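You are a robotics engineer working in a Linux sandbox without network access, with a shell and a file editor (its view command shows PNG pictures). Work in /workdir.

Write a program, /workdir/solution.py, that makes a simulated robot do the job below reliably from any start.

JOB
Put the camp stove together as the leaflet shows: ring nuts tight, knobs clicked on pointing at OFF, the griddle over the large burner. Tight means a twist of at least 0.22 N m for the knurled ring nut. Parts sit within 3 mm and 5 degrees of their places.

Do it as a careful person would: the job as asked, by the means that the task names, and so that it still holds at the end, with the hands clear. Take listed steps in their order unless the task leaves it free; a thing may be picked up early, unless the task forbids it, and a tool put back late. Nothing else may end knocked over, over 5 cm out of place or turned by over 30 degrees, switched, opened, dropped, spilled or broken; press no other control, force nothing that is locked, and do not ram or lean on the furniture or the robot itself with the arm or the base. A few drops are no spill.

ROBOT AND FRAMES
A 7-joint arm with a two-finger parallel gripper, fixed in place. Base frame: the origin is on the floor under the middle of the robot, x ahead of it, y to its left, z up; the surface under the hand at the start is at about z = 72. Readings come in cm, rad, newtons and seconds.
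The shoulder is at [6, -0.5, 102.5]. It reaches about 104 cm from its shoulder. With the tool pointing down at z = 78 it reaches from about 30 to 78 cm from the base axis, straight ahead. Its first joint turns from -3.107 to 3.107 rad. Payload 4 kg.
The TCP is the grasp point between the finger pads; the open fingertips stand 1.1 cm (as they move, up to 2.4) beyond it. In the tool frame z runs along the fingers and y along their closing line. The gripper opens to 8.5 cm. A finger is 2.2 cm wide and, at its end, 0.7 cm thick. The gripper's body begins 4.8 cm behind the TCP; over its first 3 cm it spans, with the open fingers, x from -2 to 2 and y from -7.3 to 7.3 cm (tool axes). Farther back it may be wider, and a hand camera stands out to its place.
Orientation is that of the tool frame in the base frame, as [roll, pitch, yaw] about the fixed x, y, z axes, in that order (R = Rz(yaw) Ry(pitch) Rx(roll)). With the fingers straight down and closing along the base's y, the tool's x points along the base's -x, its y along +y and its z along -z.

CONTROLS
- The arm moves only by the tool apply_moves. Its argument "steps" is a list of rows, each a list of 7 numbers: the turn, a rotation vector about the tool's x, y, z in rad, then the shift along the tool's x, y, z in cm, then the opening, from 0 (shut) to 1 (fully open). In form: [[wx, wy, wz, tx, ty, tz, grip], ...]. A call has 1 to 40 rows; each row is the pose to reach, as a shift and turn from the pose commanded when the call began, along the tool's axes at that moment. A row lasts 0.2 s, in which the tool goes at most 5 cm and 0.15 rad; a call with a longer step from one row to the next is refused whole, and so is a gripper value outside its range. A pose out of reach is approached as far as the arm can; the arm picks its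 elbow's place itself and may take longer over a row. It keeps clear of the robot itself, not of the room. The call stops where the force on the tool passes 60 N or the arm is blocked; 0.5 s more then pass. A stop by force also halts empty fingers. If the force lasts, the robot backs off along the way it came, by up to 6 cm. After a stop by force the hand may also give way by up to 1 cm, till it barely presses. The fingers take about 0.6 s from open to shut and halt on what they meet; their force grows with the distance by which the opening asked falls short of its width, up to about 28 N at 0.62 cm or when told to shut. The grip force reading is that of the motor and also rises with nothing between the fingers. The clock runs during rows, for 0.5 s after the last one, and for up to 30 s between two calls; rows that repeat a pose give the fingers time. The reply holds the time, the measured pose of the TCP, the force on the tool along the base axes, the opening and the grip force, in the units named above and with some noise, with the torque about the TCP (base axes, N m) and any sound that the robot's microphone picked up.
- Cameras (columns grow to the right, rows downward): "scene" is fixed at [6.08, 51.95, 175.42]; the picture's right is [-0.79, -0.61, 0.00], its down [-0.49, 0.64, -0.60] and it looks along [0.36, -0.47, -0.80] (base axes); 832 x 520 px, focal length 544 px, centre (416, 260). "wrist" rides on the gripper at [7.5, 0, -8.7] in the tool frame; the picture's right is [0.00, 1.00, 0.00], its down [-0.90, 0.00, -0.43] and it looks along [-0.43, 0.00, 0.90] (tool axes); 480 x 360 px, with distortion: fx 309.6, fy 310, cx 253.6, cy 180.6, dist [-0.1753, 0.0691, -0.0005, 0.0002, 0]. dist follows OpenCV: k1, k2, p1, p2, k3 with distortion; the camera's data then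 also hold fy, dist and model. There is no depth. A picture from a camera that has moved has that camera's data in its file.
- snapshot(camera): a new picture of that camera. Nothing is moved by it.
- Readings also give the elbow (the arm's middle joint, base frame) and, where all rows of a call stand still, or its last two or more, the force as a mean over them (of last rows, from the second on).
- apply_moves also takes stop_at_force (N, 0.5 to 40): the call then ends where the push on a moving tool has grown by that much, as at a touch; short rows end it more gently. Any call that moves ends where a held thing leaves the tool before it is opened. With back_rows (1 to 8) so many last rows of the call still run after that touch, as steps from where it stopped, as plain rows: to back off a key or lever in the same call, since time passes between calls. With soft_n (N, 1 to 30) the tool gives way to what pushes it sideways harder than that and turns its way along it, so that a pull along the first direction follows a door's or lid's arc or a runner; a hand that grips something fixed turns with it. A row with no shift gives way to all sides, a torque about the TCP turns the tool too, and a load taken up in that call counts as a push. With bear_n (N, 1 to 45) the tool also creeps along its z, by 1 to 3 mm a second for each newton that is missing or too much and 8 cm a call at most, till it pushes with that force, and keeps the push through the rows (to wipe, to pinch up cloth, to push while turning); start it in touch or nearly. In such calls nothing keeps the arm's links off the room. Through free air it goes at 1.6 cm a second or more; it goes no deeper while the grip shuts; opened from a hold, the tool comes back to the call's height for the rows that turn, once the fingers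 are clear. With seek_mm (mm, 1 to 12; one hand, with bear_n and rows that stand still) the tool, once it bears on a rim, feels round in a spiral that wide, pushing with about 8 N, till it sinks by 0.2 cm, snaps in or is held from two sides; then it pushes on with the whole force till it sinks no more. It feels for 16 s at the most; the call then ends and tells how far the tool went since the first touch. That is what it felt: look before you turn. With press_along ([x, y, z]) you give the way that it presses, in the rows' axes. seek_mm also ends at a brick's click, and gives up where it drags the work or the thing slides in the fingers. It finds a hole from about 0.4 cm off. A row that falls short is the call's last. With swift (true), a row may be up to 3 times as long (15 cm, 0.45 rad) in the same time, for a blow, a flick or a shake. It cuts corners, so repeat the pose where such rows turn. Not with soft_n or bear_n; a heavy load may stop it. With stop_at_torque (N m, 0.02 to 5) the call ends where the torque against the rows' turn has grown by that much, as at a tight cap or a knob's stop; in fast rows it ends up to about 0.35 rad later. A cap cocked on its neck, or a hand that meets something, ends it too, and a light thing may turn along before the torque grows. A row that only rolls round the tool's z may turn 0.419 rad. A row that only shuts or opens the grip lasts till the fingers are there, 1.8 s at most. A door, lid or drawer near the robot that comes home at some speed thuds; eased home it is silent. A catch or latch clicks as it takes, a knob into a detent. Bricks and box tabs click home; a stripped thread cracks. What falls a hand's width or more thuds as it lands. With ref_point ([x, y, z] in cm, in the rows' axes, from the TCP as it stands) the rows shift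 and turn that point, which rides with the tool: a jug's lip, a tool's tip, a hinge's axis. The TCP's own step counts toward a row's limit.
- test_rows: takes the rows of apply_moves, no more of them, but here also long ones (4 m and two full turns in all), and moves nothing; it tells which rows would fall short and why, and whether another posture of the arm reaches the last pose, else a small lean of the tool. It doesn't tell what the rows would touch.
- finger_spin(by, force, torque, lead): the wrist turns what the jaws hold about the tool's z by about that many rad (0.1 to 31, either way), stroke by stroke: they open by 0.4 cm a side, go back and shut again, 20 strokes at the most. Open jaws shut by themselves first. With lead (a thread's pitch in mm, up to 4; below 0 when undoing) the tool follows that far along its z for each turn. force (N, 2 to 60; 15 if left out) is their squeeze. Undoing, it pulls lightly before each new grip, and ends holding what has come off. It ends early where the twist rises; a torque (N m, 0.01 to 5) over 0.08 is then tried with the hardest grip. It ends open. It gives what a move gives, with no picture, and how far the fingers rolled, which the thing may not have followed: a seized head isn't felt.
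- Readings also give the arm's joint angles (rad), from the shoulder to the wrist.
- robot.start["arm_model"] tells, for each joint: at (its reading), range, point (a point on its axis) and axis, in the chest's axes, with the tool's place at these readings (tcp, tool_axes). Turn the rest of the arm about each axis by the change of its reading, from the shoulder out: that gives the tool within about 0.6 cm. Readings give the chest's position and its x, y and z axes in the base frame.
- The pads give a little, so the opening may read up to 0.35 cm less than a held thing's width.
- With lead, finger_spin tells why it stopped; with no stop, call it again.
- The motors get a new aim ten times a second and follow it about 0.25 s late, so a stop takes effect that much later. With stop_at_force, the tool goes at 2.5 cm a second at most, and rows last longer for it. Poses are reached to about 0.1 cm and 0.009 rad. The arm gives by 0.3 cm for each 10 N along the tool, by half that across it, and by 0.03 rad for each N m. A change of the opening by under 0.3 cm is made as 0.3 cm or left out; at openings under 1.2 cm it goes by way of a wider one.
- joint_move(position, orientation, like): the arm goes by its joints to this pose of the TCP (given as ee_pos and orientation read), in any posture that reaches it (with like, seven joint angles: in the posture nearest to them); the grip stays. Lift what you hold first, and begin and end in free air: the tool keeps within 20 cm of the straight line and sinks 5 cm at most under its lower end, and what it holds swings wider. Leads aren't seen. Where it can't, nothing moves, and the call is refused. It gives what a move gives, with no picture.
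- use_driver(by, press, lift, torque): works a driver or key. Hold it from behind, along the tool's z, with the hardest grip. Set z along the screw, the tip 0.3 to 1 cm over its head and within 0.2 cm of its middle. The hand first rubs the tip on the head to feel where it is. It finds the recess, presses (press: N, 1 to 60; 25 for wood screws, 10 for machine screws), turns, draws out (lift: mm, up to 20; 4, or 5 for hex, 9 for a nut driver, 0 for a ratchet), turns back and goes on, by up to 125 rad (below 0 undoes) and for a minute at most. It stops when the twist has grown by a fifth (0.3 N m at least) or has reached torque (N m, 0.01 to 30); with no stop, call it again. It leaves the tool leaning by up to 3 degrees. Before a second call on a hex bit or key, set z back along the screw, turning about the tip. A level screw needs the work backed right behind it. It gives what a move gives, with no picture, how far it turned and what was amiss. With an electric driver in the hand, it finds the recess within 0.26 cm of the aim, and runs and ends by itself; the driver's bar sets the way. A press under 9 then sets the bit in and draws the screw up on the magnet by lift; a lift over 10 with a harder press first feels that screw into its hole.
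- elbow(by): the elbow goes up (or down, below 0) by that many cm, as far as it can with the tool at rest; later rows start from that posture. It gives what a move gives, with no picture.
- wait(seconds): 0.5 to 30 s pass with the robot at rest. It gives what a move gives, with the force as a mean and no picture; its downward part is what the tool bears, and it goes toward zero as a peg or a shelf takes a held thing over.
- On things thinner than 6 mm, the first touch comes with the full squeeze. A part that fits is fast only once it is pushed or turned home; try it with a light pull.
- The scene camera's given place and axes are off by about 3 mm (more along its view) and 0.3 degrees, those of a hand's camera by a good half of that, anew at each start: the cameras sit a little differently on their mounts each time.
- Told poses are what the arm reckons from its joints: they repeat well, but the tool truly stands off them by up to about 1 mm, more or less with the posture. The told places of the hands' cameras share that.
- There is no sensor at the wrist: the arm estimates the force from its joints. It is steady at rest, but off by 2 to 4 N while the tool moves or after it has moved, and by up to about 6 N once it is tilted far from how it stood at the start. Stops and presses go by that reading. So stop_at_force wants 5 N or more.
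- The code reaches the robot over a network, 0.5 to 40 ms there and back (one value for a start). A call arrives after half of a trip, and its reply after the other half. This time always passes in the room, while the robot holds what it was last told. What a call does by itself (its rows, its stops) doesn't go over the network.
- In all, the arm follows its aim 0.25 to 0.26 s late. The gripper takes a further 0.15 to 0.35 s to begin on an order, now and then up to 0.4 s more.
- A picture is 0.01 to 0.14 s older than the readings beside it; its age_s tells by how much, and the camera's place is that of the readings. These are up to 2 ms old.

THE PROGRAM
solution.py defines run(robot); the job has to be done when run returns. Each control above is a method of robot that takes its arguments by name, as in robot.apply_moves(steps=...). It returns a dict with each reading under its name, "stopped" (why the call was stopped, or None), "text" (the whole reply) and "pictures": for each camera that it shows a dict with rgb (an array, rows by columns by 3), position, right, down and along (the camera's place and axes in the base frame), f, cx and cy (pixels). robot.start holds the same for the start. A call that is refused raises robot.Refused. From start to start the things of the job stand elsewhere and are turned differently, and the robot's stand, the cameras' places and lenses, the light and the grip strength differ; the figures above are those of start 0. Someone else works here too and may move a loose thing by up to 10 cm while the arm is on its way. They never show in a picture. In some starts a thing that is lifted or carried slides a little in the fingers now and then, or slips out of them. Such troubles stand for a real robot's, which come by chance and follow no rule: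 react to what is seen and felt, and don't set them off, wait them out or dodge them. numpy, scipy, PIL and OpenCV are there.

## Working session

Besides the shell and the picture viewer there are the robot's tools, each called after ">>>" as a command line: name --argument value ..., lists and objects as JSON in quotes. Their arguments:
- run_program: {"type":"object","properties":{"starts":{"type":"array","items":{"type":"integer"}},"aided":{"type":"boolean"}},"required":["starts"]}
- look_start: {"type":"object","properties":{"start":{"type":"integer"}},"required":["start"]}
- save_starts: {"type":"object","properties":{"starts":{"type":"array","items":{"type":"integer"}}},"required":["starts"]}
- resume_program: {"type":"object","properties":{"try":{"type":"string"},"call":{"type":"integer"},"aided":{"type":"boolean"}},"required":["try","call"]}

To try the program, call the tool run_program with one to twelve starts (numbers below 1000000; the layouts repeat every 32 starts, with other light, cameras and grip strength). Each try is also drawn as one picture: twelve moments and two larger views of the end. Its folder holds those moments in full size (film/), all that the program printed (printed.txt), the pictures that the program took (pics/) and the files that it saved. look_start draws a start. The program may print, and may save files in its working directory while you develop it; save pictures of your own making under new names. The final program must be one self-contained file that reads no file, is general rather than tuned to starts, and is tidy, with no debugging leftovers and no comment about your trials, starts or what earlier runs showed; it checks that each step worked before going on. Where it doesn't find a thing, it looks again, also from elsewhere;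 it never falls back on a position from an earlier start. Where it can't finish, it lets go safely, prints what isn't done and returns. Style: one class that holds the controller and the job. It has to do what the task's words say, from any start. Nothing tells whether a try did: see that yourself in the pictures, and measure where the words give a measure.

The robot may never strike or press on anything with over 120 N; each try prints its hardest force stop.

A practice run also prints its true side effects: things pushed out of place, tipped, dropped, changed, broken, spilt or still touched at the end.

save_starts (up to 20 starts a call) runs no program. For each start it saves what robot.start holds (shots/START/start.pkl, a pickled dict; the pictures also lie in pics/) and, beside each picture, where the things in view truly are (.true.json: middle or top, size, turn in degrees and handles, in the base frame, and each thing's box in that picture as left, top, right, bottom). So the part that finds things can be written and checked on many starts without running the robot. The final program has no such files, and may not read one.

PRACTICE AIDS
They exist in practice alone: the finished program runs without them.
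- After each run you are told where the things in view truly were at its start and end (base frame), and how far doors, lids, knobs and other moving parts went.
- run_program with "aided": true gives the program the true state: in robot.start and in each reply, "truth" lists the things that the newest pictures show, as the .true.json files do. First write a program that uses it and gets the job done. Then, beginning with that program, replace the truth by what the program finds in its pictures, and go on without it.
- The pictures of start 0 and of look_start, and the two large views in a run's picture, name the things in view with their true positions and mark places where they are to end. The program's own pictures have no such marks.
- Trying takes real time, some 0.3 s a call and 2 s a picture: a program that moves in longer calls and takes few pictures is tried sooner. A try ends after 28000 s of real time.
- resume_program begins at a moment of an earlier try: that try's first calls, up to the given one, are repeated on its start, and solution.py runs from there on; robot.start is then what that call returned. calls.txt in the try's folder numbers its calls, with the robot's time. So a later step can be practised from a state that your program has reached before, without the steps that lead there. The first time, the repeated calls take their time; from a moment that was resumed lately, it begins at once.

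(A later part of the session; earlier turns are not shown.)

View /workdir/tmp/m0.png

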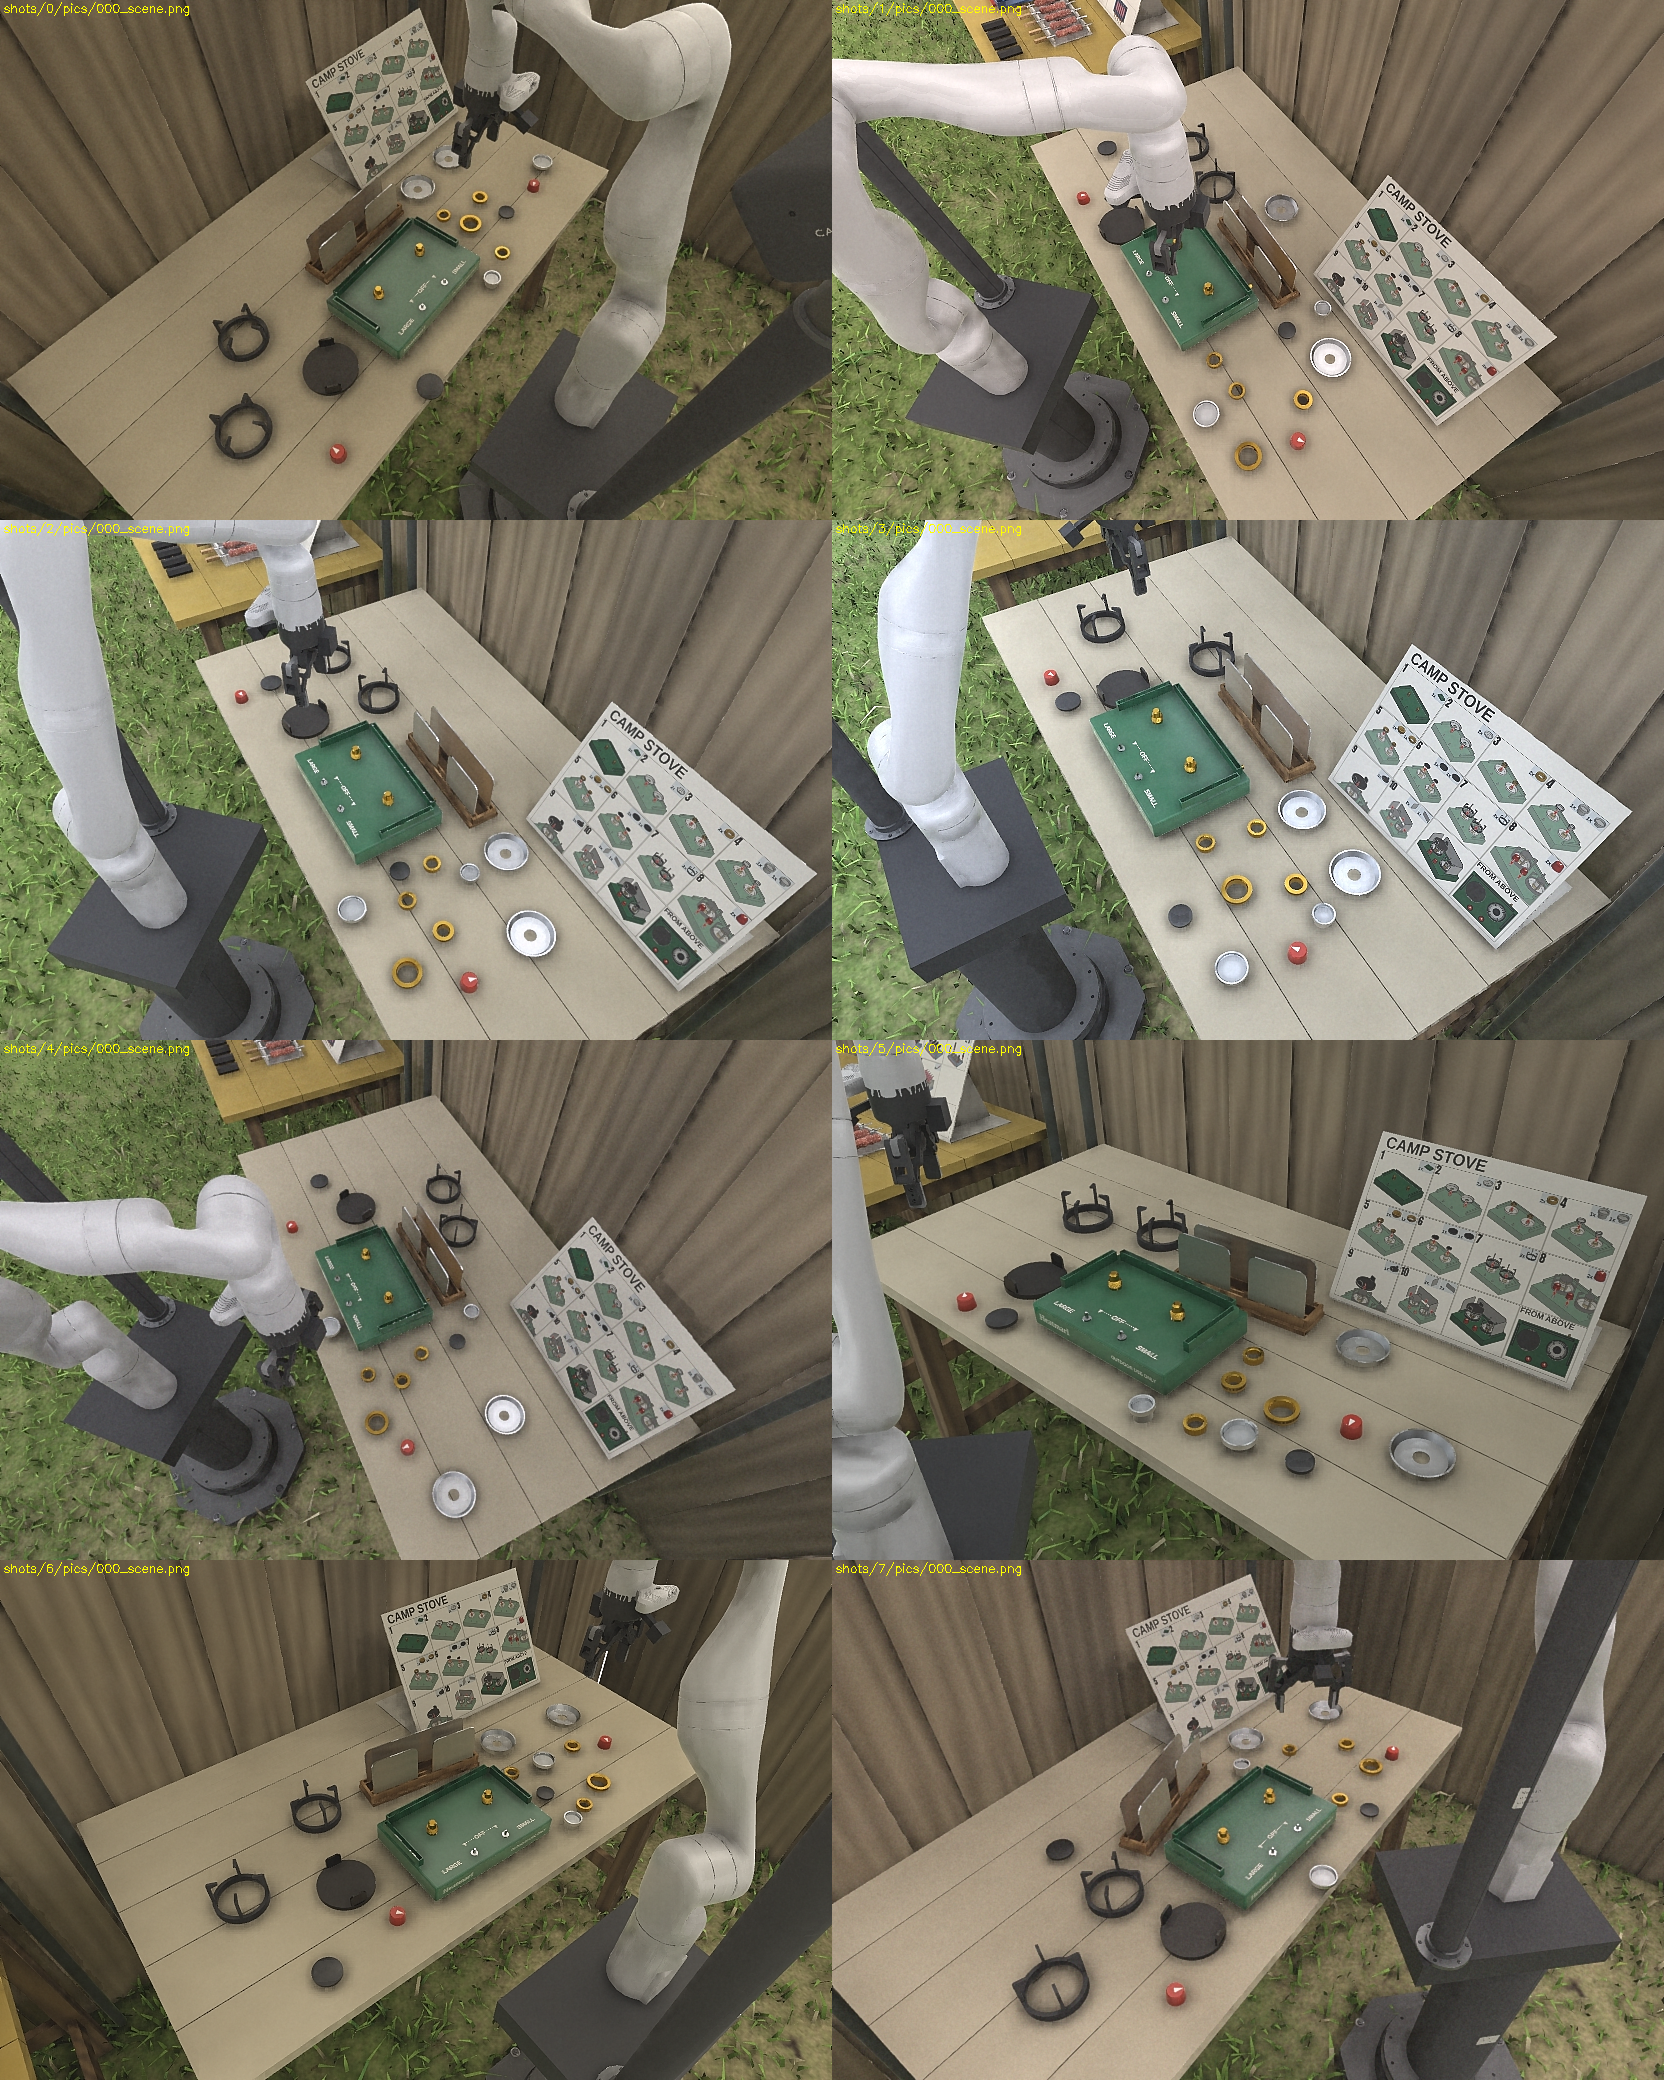

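View /workdir/tmp/m1.png

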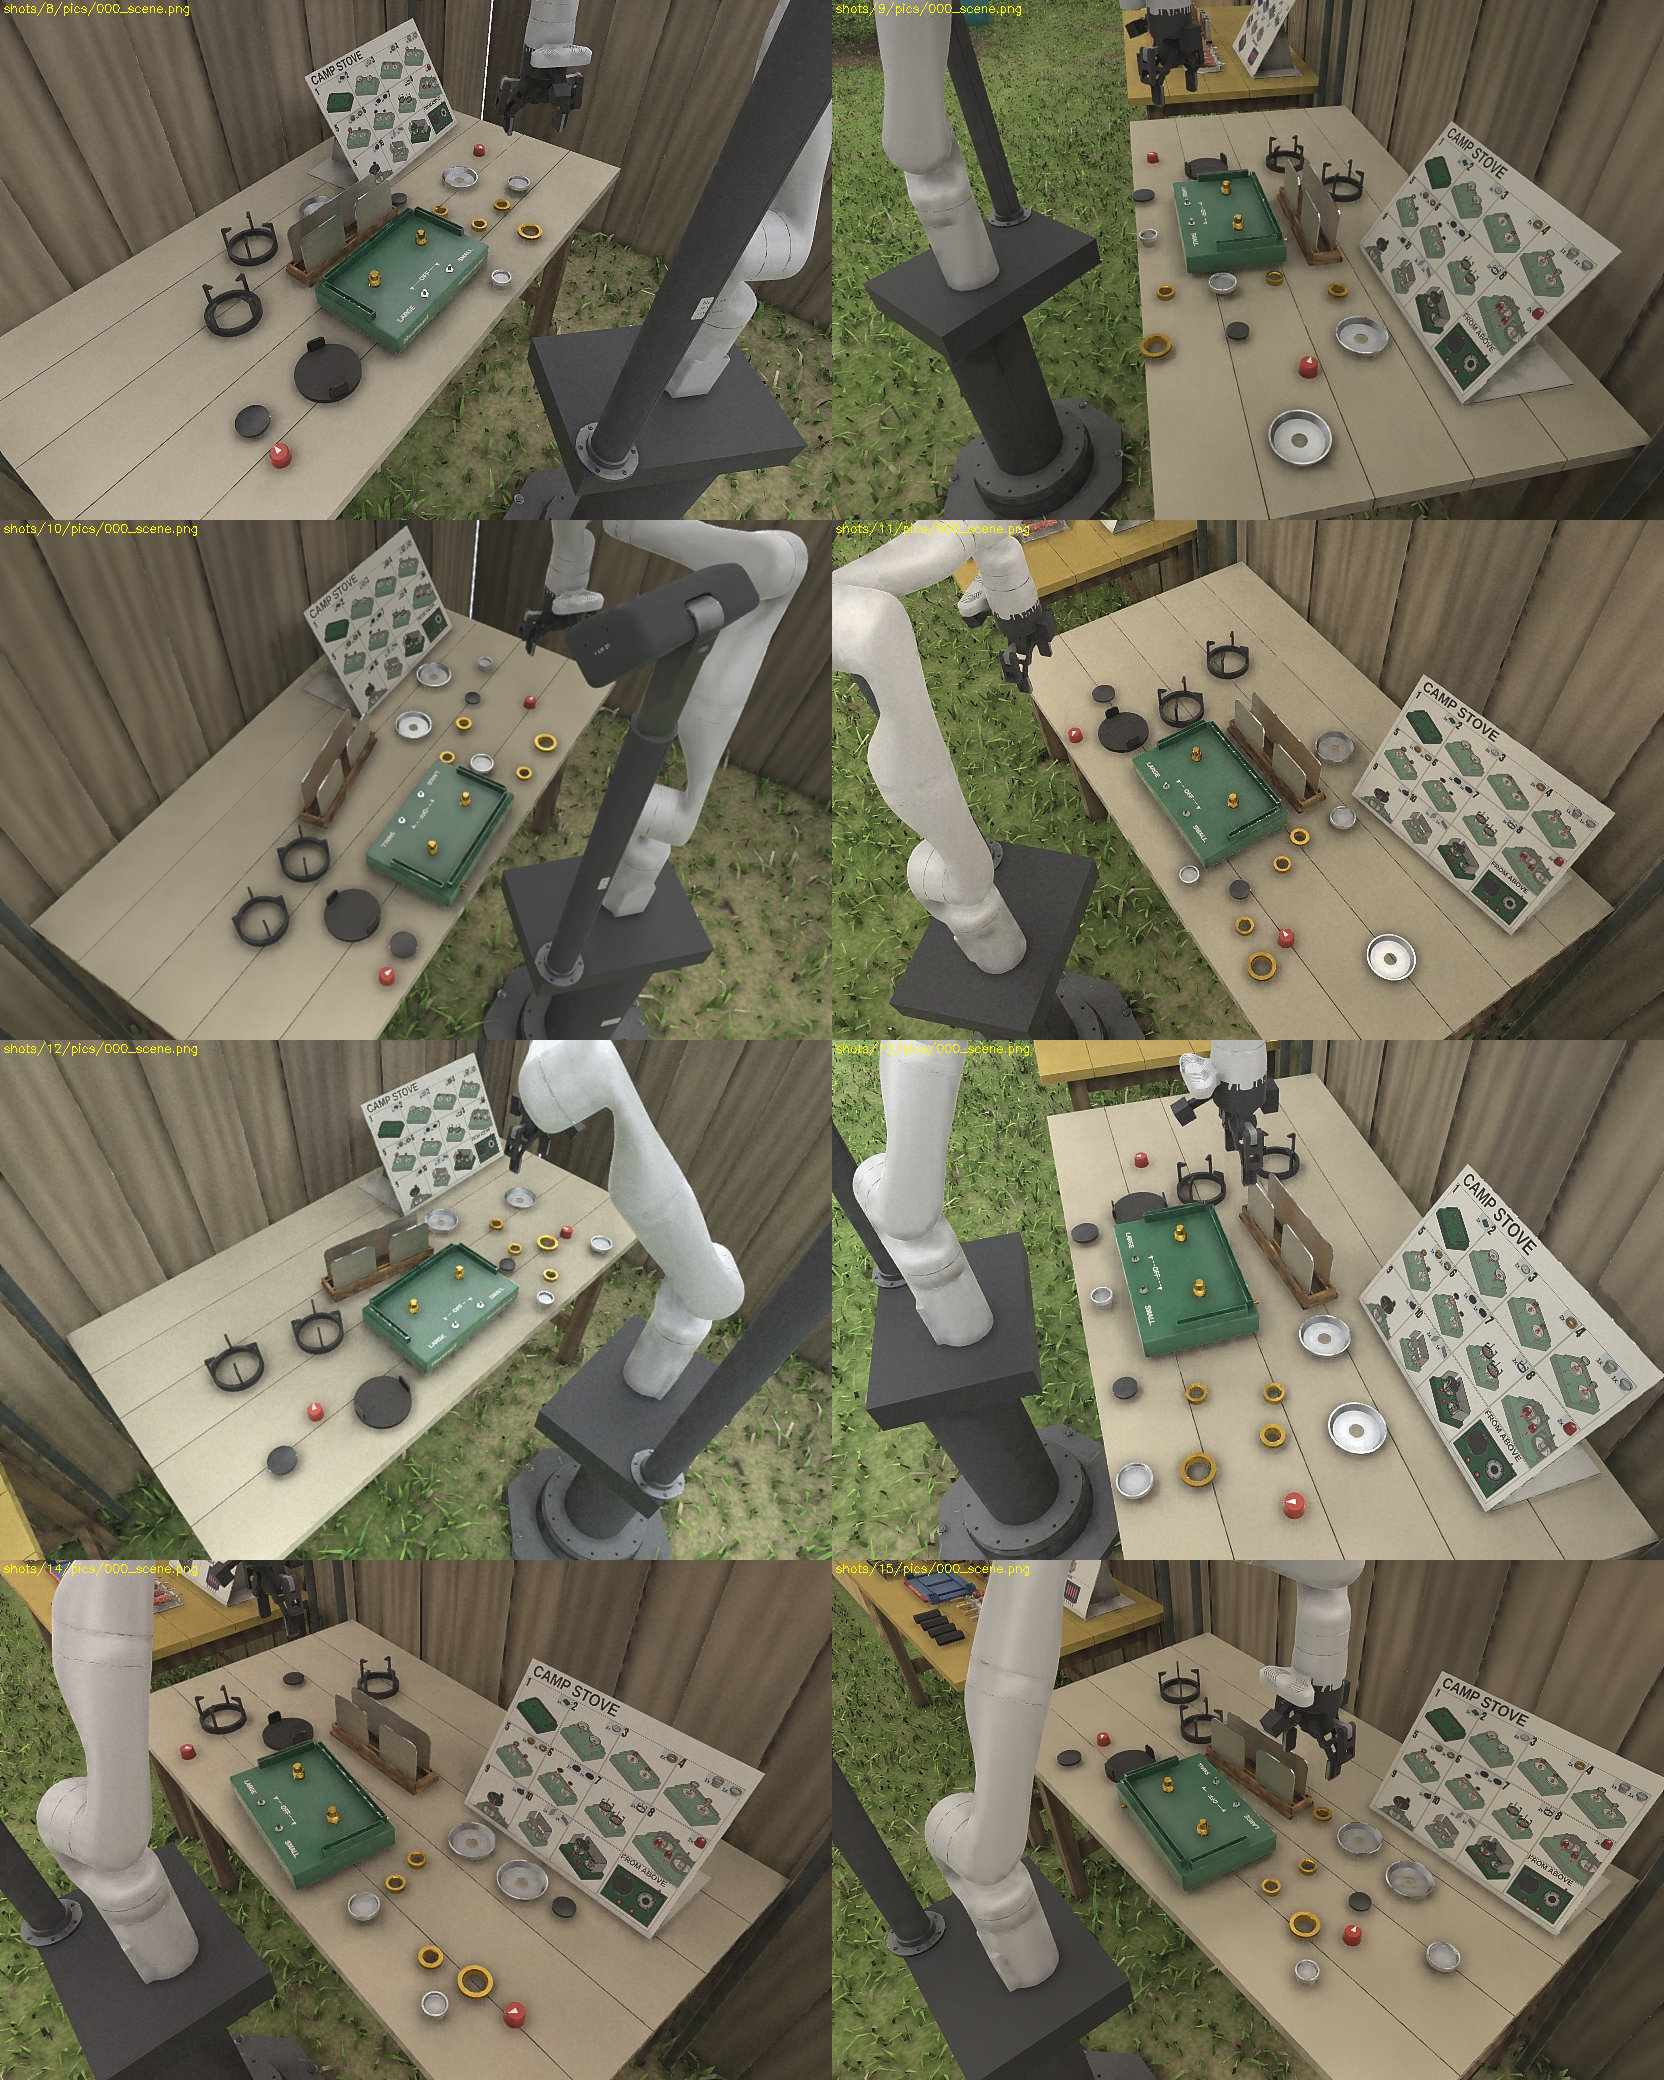

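View /workdir/tmp/m2.png

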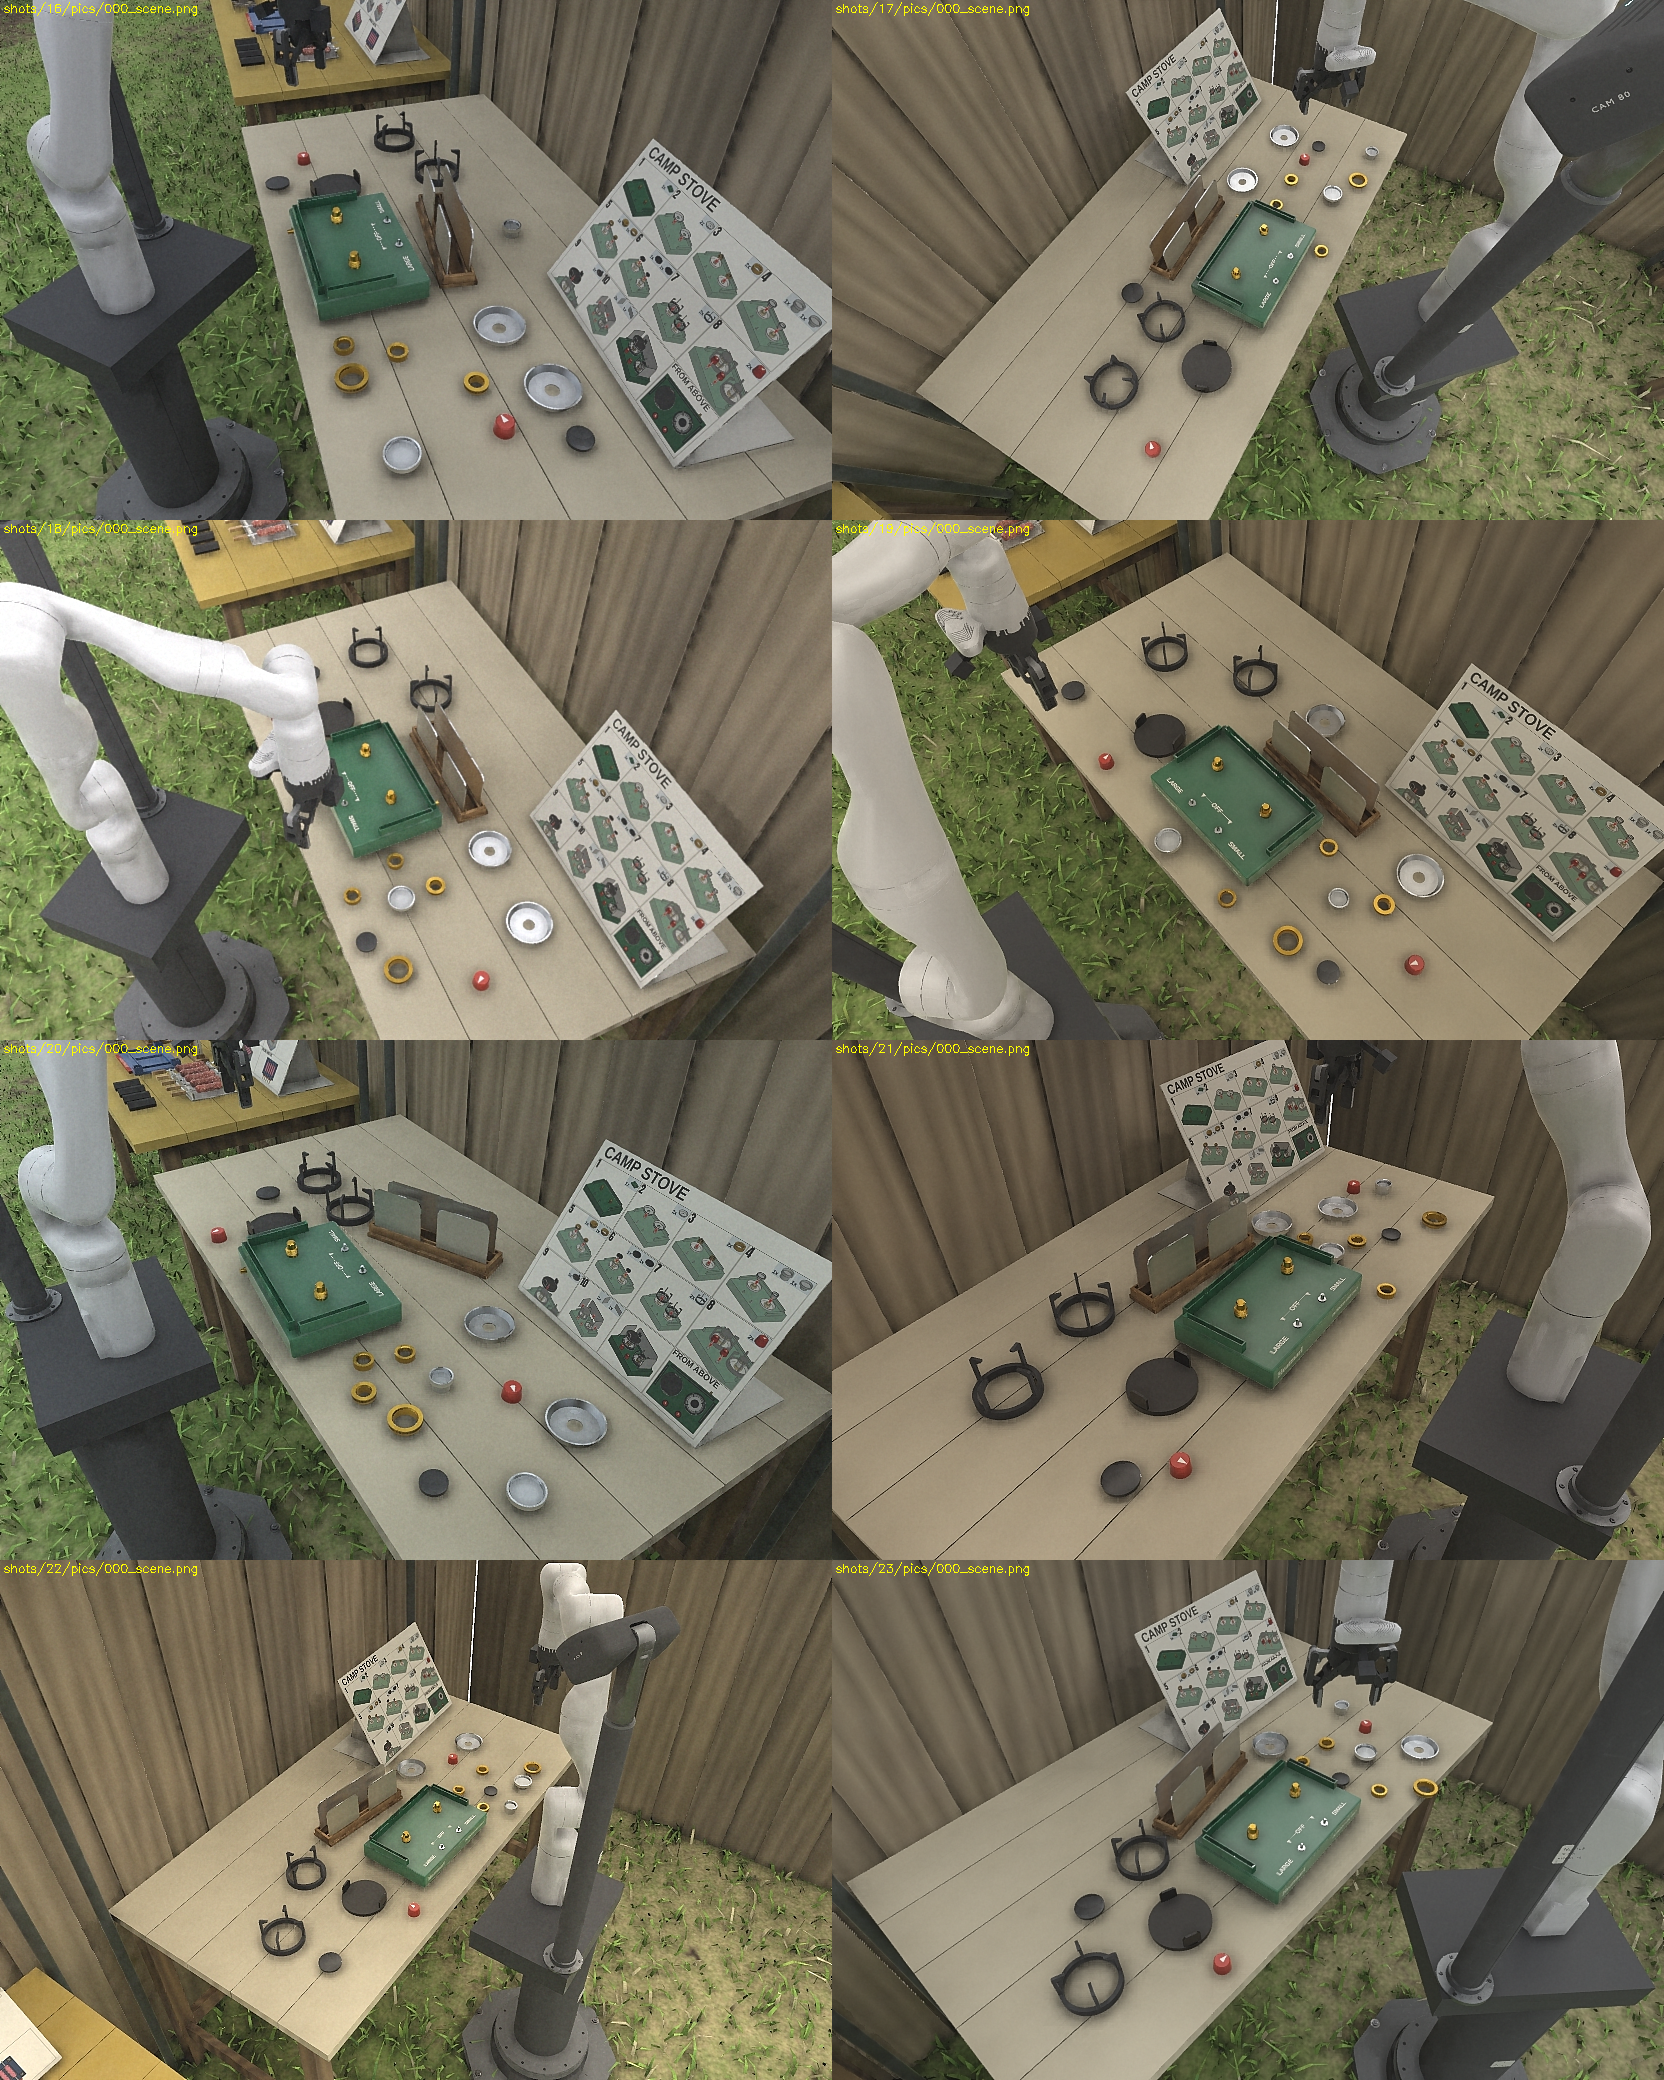

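View /workdir/tmp/m3.png

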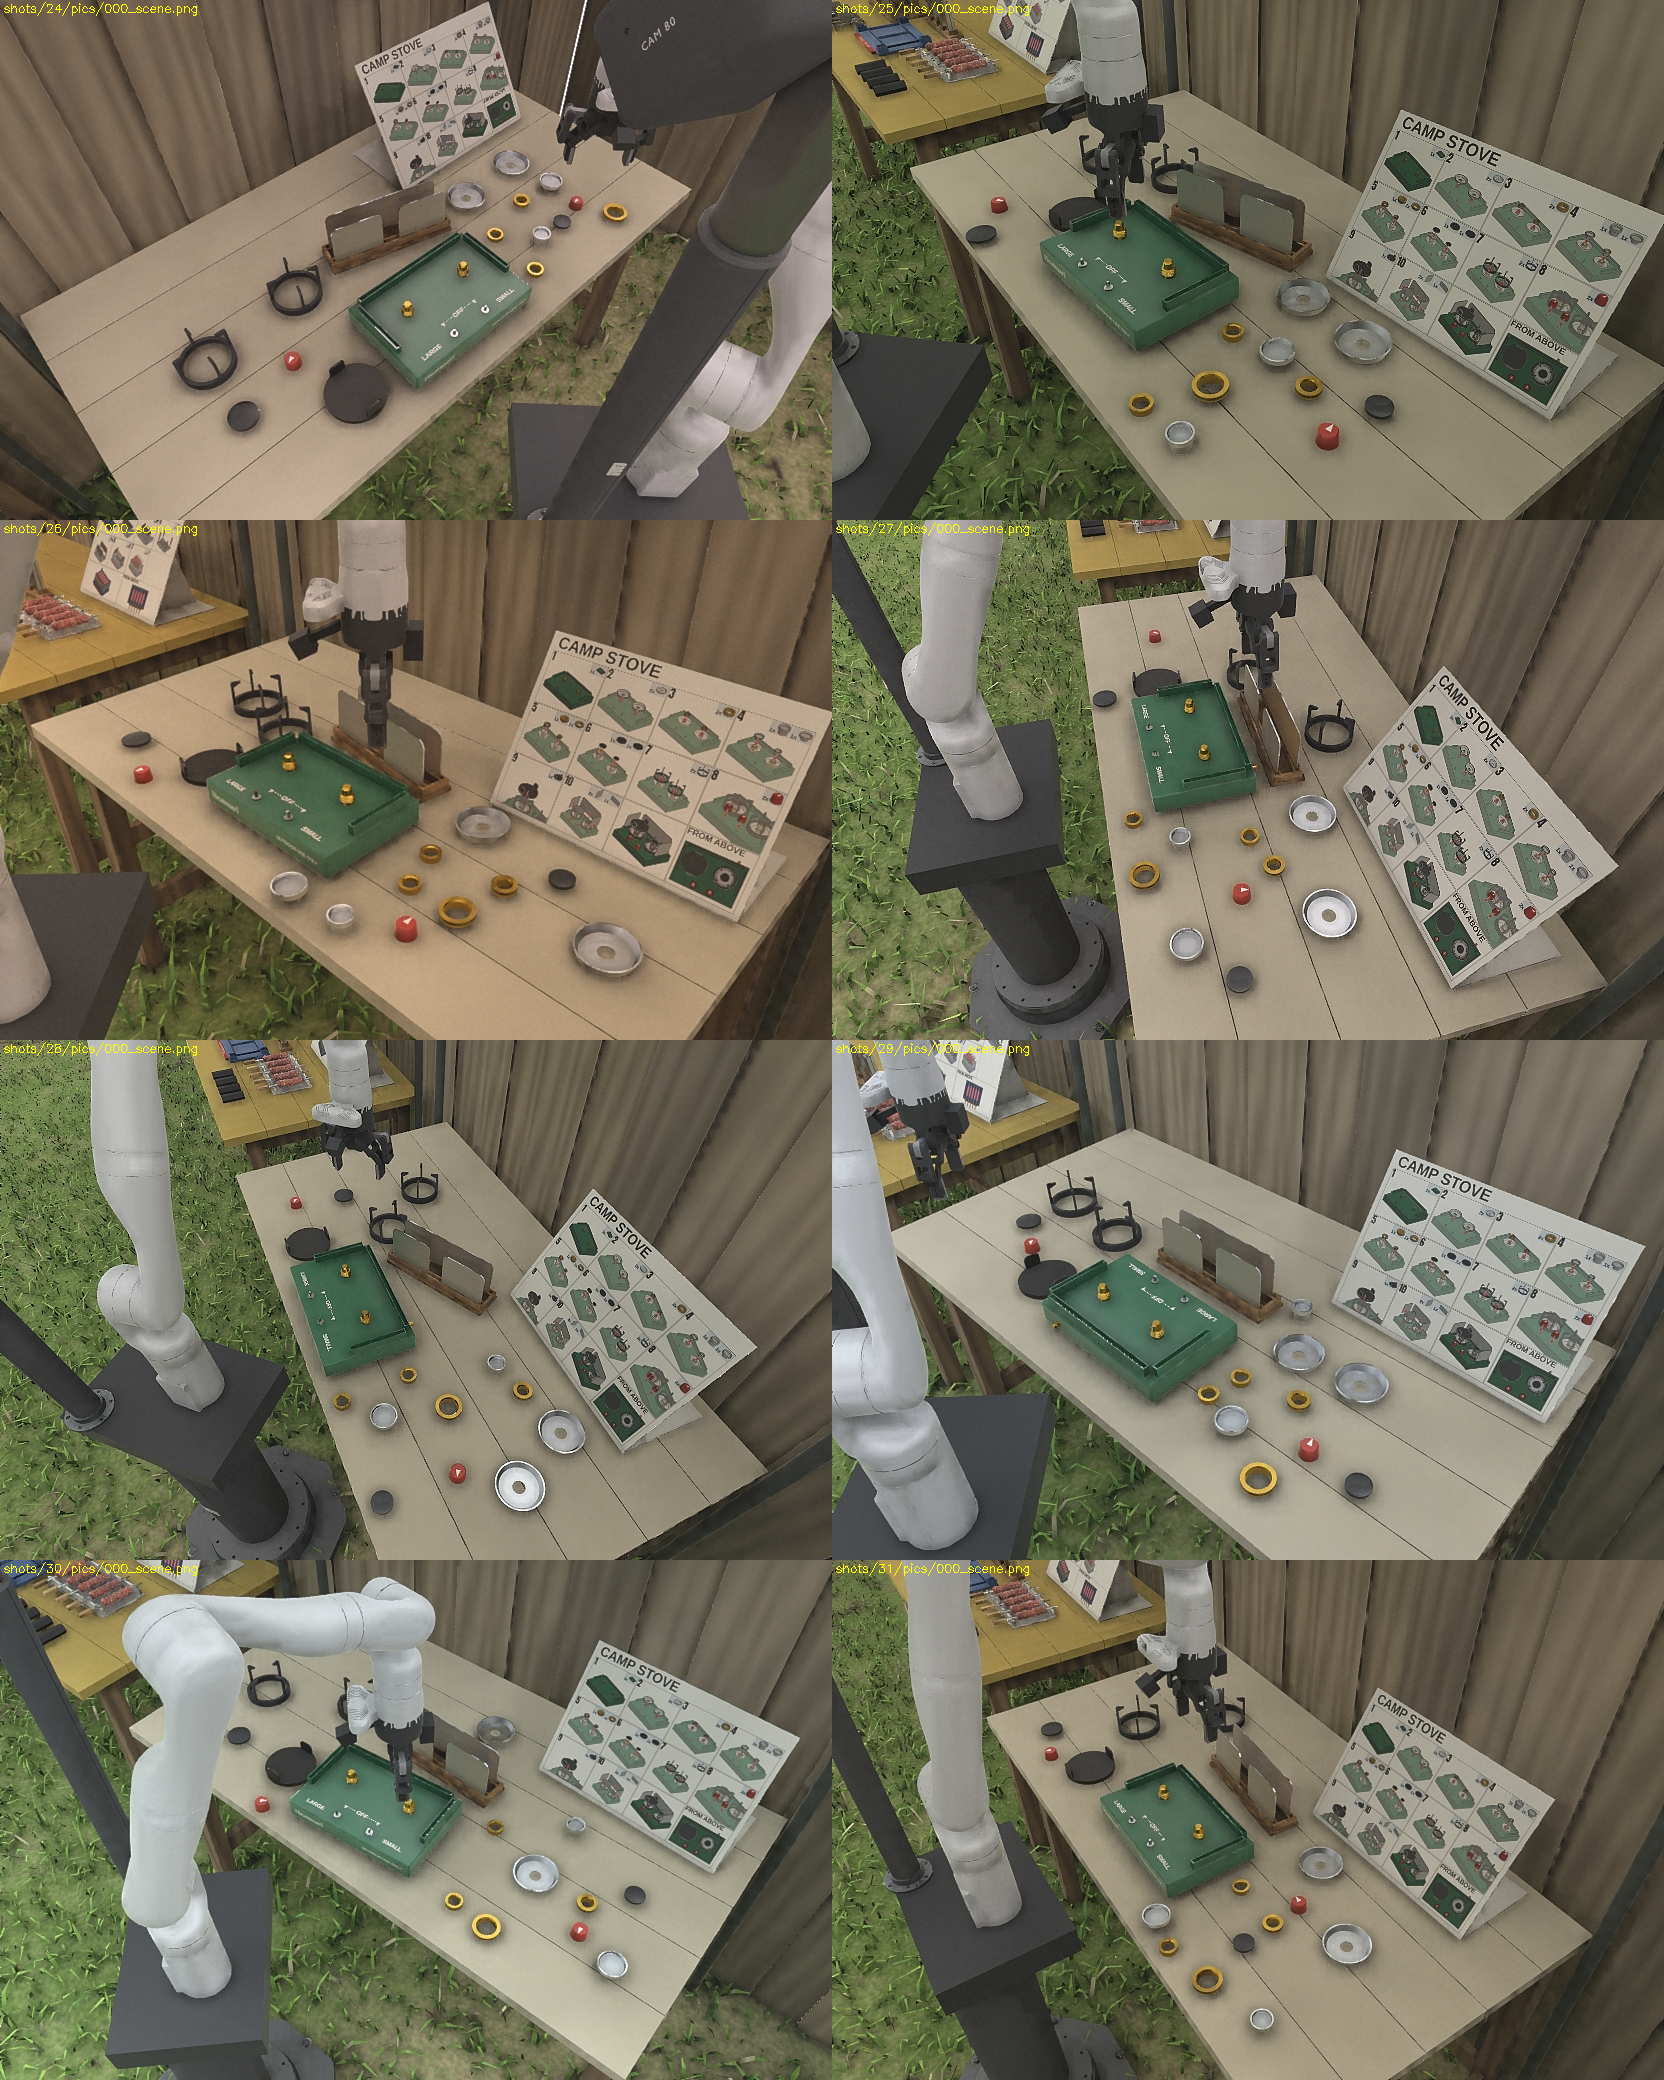

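```bash
cd /workdir && python3 - <<'EOF'
import pickle,cv2,json,numpy as np,sys
from collections import defaultdict
R=defaultdict(list)
for s in range(32):
    t=json.load(open(f'shots/{s}/pics/000_scene.true.json'))['things']
    w=json.load(open(f'shots/{s}/pics/000_wrist.true.json'))['things']
    for x in t+w:
        R[x['name']].append((np.hypot(x['centre'][0]-6,x['centre'][1]),np.degrees(np.arctan2(x['centre'][1],x['centre'][0]-6)),tuple(x['size']),x['tilt'],tuple(x['foot_top_z'])))
for k,v in R.items():
    r=np.array([a[0] for a in v]);a=np.array([a[1] for a in v])
    print(k,len(v),'r',r.min().round(1),r.max().round(1),'ang',a.min().round(),a.max().round(),set(x[2] for x in v),set(x[3] for x in v),set(x[4] for x in v))
print(json.load(open(f'shots/3/pics/000_wrist.true.json')))
for x in json.load(open(f'shots/3/pics/000_scene.true.json'))['things']: print(x)
d=pickle.load(open('shots/3/start.pkl','rb'))
p=d['pictures']['scene']
def hit(u,v,z):
    r=p['along']+p['right']*(u-p['cx'])/p['f']+p['down']*(v-p['cy'])/p['f']
    return p['position']+r*(z-p['position'][2])/r[2]
print(hit(1329-832,779-520,72.5),hit(1490-832,945-520,72.5))
print(d['orientation'])
EOF
```

```text
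camp stove body 64 r 32.2 55.5 ang -33.0 67.0 {(30.0, 21.2, 7.9)} {0} {(72.0, 79.9)}
drip bowl 128 r 48.2 83.3 ang -87.0 50.0 {(8.8, 8.8, 1.4)} {0} {(72.0, 73.4)}
large burner cup 64 r 30.0 71.2 ang -79.0 80.0 {(5.2, 5.2, 2.5)} {0} {(72.0, 74.5)}
large flame ring 64 r 33.3 58.7 ang -74.0 26.0 {(5.2, 5.2, 1.5)} {0} {(72.0, 73.5)}
large burner top 64 r 28.8 84.6 ang 0.0 96.0 {(5.4, 5.4, 1.3)} {0} {(72.0, 73.3)}
pan support 128 r 54.1 91.5 ang -16.0 97.0 {(10.4, 10.4, 6.6)} {0} {(72.0, 78.6)}
small burner cup 62 r 23.2 76.9 ang -64.0 57.0 {(3.8, 3.8, 2.5)} {0} {(72.0, 74.5)}
small flame ring 64 r 40.1 70.7 ang -70.0 37.0 {(3.8, 3.8, 1.5)} {0} {(72.0, 73.5)}
small burner top 64 r 29.8 80.4 ang -100.0 39.0 {(4.0, 4.0, 1.3)} {0} {(72.0, 73.3)}
short wind shield 128 r 53.0 71.6 ang -45.0 69.0 {(11.0, 0.2, 10.0)} {2} {(73.0, 83.0)}
long wind shield 64 r 57.5 74.6 ang -36.0 63.0 {(25.0, 0.2, 10.0)} {2} {(73.0, 83.0)}
pitta griddle 64 r 40.4 69.1 ang 1.0 92.0 {(11.4, 11.4, 3.6)} {0} {(72.0, 75.6)}
knurled ring nut 64 r 25.9 57.4 ang -74.0 41.0 {(3.4, 3.4, 1.1)} {0} {(72.0, 73.1)}
control knob 2 r 67.9 67.9 ang 4.0 4.0 {(3.2, 3.2, 2.2)} {0} {(72.0, 74.1)}
{'time_s': 0.0, 'things': [{'name': 'camp stove body', 'centre': [44.6, 5.0, 75.9], 'size': [30.0, 21.2, 7.9], 'yaw': -90.0, 'tilt': 0, 'foot_top_z': [72.0, 79.9], 'box': [-5, -20, 249, 160]}, {'name': 'drip bowl', 'centre': [60.0, -18.3, 72.7], 'size': [8.8, 8.8, 1.4], 'yaw': -74.0, 'tilt': 0, 'foot_top_z': [72.0, 73.4], 'box': [-5, 158, 37, 208]}, {'name': 'large burner cup', 'centre': [33.8, -38.1, 73.2], 'size': [5.2, 5.2, 2.5], 'yaw': 125.0, 'tilt': 0, 'foot_top_z': [72.0, 74.5]}, {'name': 'large flame ring', 'centre': [41.4, -26.4, 72.7], 'size': [5.2, 5.2, 1.5], 'yaw': -92.0, 'tilt': 0, 'foot_top_z': [72.0, 73.5]}, {'name':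 'large burner top', 'centre': [32.8, 30.7, 72.6], 'size': [5.4, 5.4, 1.3], 'yaw': 122.0, 'tilt': 0, 'foot_top_z': [72.0, 73.3], 'box': [317, -19, 361, -1]}, {'name': 'pan support', 'centre': [65.7, 27.1, 75.3], 'size': [10.4, 10.4, 6.6], 'yaw': 131.0, 'tilt': 0, 'foot_top_z': [72.0, 78.6], 'box': [261, 183, 337, 266]}, {'name': 'drip bowl', 'centre': [60.6, -33.9, 72.7], 'size': [8.8, 8.8, 1.4], 'yaw': 9.0, 'tilt': 0, 'foot_top_z': [72.0, 73.4]}, {'name': 'small burner cup', 'centre': [51.1, -38.0, 73.2], 'size': [3.8, 3.8, 2.5], 'yaw': 167.0, 'tilt': 0, 'foot_top_z': [72.0, 74.5]}, {'name': 'small flame ring', 'centre': [50.6, -30.7, 72.7], 'size': [3.8, 3.8, 1.5], 'yaw': 149.0, 'tilt': 0, 'foot_top_z': [72.0, 73.5]}, {'name': 'small burner top', 'centre': [31.1, -25.7, 72.6], 'size': [4.0, 4.0, 1.3], 'yaw': -10.0, 'tilt': 0, 'foot_top_z': [72.0, 73.3]}, {'name': 'pan support', 'centre': [48.8, 50.4, 75.3], 'size': [10.4, 10.4, 6.6], 'yaw': 7.0, 'tilt': 0, 'foot_top_z': [72.0, 78.6], 'box': [425, 70, 512, 154]}, {'name': 'short wind shield', 'centre': [63.1, 10.4, 78.0], 'size': [11.0, 0.2, 10.0], 'yaw': -91.0, 'tilt': 2, 'foot_top_z': [73.0, 83.0], 'box': [135, 204, 221, 245]}, {'name': 'short wind shield', 'centre': [62.9, -4.4, 78.0], 'size': [11.0, 0.2, 10.0], 'yaw': -91.0, 'tilt': 2, 'foot_top_z': [73.0, 83.0], 'box': [26, 201, 124, 242]}, {'name': 'long wind shield', 'centre': [67.2, 2.9, 78.0], 'size': [25.0, 0.2, 10.0], 'yaw': -91.0, 'tilt': 2, 'foot_top_z': [73.0, 83.0], 'box': [37, 224, 220, 271]}, {'name': 'pitta griddle', 'centre': [44.6, 28.4, 73.8], 'size': [11.4, 11.4, 3.6], 'yaw': -88.0, 'tilt': 0, 'foot_top_z': [72.0, 75.6], 'box': [269, 26, 360, 122]}, {'name': 'knurled ring nut', 'centre': [41.4, -15.3, 72.5], 'size': [3.4, 3.4, 1.1], 'yaw': 28.0, 'tilt':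 0, 'foot_top_z': [72.0, 73.1]}]}
{'name': 'camp stove body', 'centre': [44.6, 5.0, 75.9], 'size': [30.0, 21.2, 7.9], 'yaw': -90.0, 'tilt': 0, 'foot_top_z': [72.0, 79.9], 'box': [258, 161, 418, 317]}
{'name': 'drip bowl', 'centre': [60.0, -18.3, 72.7], 'size': [8.8, 8.8, 1.4], 'yaw': -74.0, 'tilt': 0, 'foot_top_z': [72.0, 73.4], 'box': [446, 270, 494, 311]}
{'name': 'large burner cup', 'centre': [33.8, -38.1, 73.2], 'size': [5.2, 5.2, 2.5], 'yaw': 125.0, 'tilt': 0, 'foot_top_z': [72.0, 74.5], 'box': [383, 431, 417, 466]}
{'name': 'large flame ring', 'centre': [41.4, -26.4, 72.7], 'size': [5.2, 5.2, 1.5], 'yaw': -92.0, 'tilt': 0, 'foot_top_z': [72.0, 73.5], 'box': [389, 355, 420, 385]}
{'name': 'large burner top', 'centre': [32.8, 30.7, 72.6], 'size': [5.4, 5.4, 1.3], 'yaw': 122.0, 'tilt': 0, 'foot_top_z': [72.0, 73.3], 'box': [223, 172, 249, 192]}
{'name': 'pan support', 'centre': [65.7, 27.1, 75.3], 'size': [10.4, 10.4, 6.6], 'yaw': 131.0, 'tilt': 0, 'foot_top_z': [72.0, 78.6], 'box': [356, 105, 403, 157]}
{'name': 'drip bowl', 'centre': [60.6, -33.9, 72.7], 'size': [8.8, 8.8, 1.4], 'yaw': 9.0, 'tilt': 0, 'foot_top_z': [72.0, 73.4], 'box': [497, 330, 549, 376]}
{'name': 'small burner cup', 'centre': [51.1, -38.0, 73.2], 'size': [3.8, 3.8, 2.5], 'yaw': 167.0, 'tilt': 0, 'foot_top_z': [72.0, 74.5], 'box': [480, 383, 504, 408]}
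{'name': 'small flame ring', 'centre': [50.6, -30.7, 72.7], 'size': [3.8, 3.8, 1.5], 'yaw': 149.0, 'tilt': 0, 'foot_top_z': [72.0, 73.5], 'box': [453, 354, 475, 376]}
{'name': 'small burner top', 'centre': [31.1, -25.7, 72.6], 'size': [4.0, 4.0, 1.3], 'yaw': -10.0, 'tilt': 0, 'foot_top_z': [72.0, 73.3], 'box': [336, 384, 361, 408]}
{'name': 'pan support', 'centre': [48.8, 50.4, 75.3], 'size': [10.4, 10.4, 6.6], 'yaw': 7.0, 'tilt': 0, 'foot_top_z': [72.0, 78.6], 'box': [244, 73, 294, 124]}
{'name': 'short wind shield', 'centre': [63.1, 10.4, 78.0], 'size': [11.0, 0.2, 10.0], 'yaw': -91.0, 'tilt': 2, 'foot_top_z': [73.0, 83.0], 'box': [393, 139, 421, 202]}
{'name': 'short wind shield', 'centre': [62.9, -4.4, 78.0], 'size': [11.0, 0.2, 10.0], 'yaw': -91.0, 'tilt': 2, 'foot_top_z': [73.0, 83.0], 'box': [428, 184, 461, 250]}
{'name': 'long wind shield', 'centre': [67.2, 2.9, 78.0], 'size': [25.0, 0.2, 10.0], 'yaw': -91.0, 'tilt': 2, 'foot_top_z': [73.0, 83.0], 'box': [412, 133, 480, 241]}
{'name': 'pitta griddle', 'centre': [44.6, 28.4, 73.8], 'size': [11.4, 11.4, 3.6], 'yaw': -88.0, 'tilt': 0, 'foot_top_z': [72.0, 75.6], 'box': [264, 147, 318, 189]}
{'name': 'knurled ring nut', 'centre': [41.4, -15.3, 72.5], 'size': [3.4, 3.4, 1.1], 'yaw': 28.0, 'tilt': 0, 'foot_top_z': [72.0, 73.1], 'box': [364, 314, 383, 333]}
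[ 69.44484154 -14.63180595  72.5       ] [ 72.35781285 -55.33892766  72.5       ]
[3.141, -0.002, -3.141]
```

```bash
cd /workdir && python3 - <<'EOF'
import pickle,cv2,json,numpy as np,sys
for s in range(32):
    t=json.load(open(f'shots/{s}/pics/000_scene.true.json'))['things']
    out=[]
    for x in t:
        r=np.hypot(x['centre'][0]-6,x['centre'][1])
        if r>71 or r<30: out.append((x['name'][:12],round(r,1)))
    print(s,out)
d=pickle.load(open('shots/0/start.pkl','rb'))
am=d['arm_model']
P=np.array(am['point']+[am['tcp']])
print(np.linalg.norm(np.diff(P,axis=0),axis=1))
EOF
```

```text
0 [('large burner', np.float64(28.8)), ('drip bowl', np.float64(73.6))]
1 [('drip bowl', np.float64(74.4)), ('pan support', np.float64(75.7))]
2 [('pan support', np.float64(76.5))]
3 []
4 [('large burner', np.float64(72.2)), ('pan support', np.float64(84.4)), ('drip bowl', np.float64(78.6)), ('small burner', np.float64(75.2)), ('pan support', np.float64(91.5)), ('short wind s', np.float64(71.4)), ('long wind sh', np.float64(74.6))]
5 [('pan support', np.float64(81.2)), ('pan support', np.float64(86.1))]
6 [('drip bowl', np.float64(72.6)), ('pan support', np.float64(71.2))]
7 [('large burner', np.float64(84.6)), ('pan support', np.float64(71.6)), ('small burner', np.float64(29.8)), ('pan support', np.float64(80.5))]
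8 [('drip bowl', np.float64(79.8)), ('pan support', np.float64(84.6)), ('pan support', np.float64(78.8))]
9 [('drip bowl', np.float64(73.0)), ('pan support', np.float64(83.1)), ('pan support', np.float64(79.9))]
10 [('drip bowl', np.float64(74.5)), ('small burner', np.float64(72.4)), ('pan support', np.float64(72.0))]
11 [('drip bowl', np.float64(80.3)), ('pan support', np.float64(85.6))]
12 [('large burner', np.float64(72.4)), ('small burner', np.float64(26.9)), ('pan support', np.float64(82.9))]
13 [('large burner', np.float64(29.4)), ('small burner', np.float64(23.2)), ('pan support', np.float64(72.2))]
14 [('large burner', np.float64(80.8)), ('pan support', np.float64(82.5))]
15 [('pan support', np.float64(85.0))]
16 [('pan support', np.float64(71.1)), ('drip bowl', np.float64(73.6)), ('small burner', np.float64(73.0)), ('small burner', np.float64(78.5)), ('pan support', np.float64(75.5))]
17 [('large burner', np.float64(74.5)), ('pan support', np.float64(77.5))]
18 [('pan support', np.float64(78.9)), ('drip bowl', np.float64(75.3)), ('pan support', np.float64(81.7))]
19 [('drip bowl', np.float64(83.1)), ('large burner', np.float64(73.0)), ('pan support', np.float64(85.6)), ('drip bowl', np.float64(73.6)), ('pan support', np.float64(86.1)), ('long wind sh', np.float64(72.5))]
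20 [('drip bowl', np.float64(72.7))]
21 [('pan support', np.float64(75.9)), ('pan support', np.float64(82.3))]
22 []
23 [('large burner', np.float64(80.1)), ('pan support', np.float64(73.3)), ('pan support', np.float64(77.9)), ('long wind sh', np.float64(71.7))]
24 [('pan support', np.float64(71.3)), ('drip bowl', np.float64(76.6)), ('pan support', np.float64(78.3))]
25 [('pan support', np.float64(81.1)), ('drip bowl', np.float64(72.8)), ('pan support', np.float64(82.5)), ('short wind s', np.float64(71.6)), ('long wind sh', np.float64(74.4))]
26 [('drip bowl', np.float64(72.8)), ('small burner', np.float64(72.4)), ('pan support', np.float64(79.3)), ('long wind sh', np.float64(71.9))]
27 [('knurled ring', np.float64(25.9))]
28 [('drip bowl', np.float64(71.1)), ('pan support', np.float64(78.1)), ('knurled ring', np.float64(28.4))]
29 [('large burner', np.float64(73.5)), ('pan support', np.float64(81.0))]
30 [('drip bowl', np.float64(83.3)), ('large burner', np.float64(71.2)), ('pan support', np.float64(74.6)), ('small burner', np.float64(76.9)), ('small burner', np.float64(80.4)), ('pan support', np.float64(76.7))]
31 [('large burner', np.float64(30.0)), ('pan support', np.float64(75.2))]
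[12.85136569 21.04374967 21.05291904 20.84622268 10.59405966 16.75001493
 14.20000352]
```

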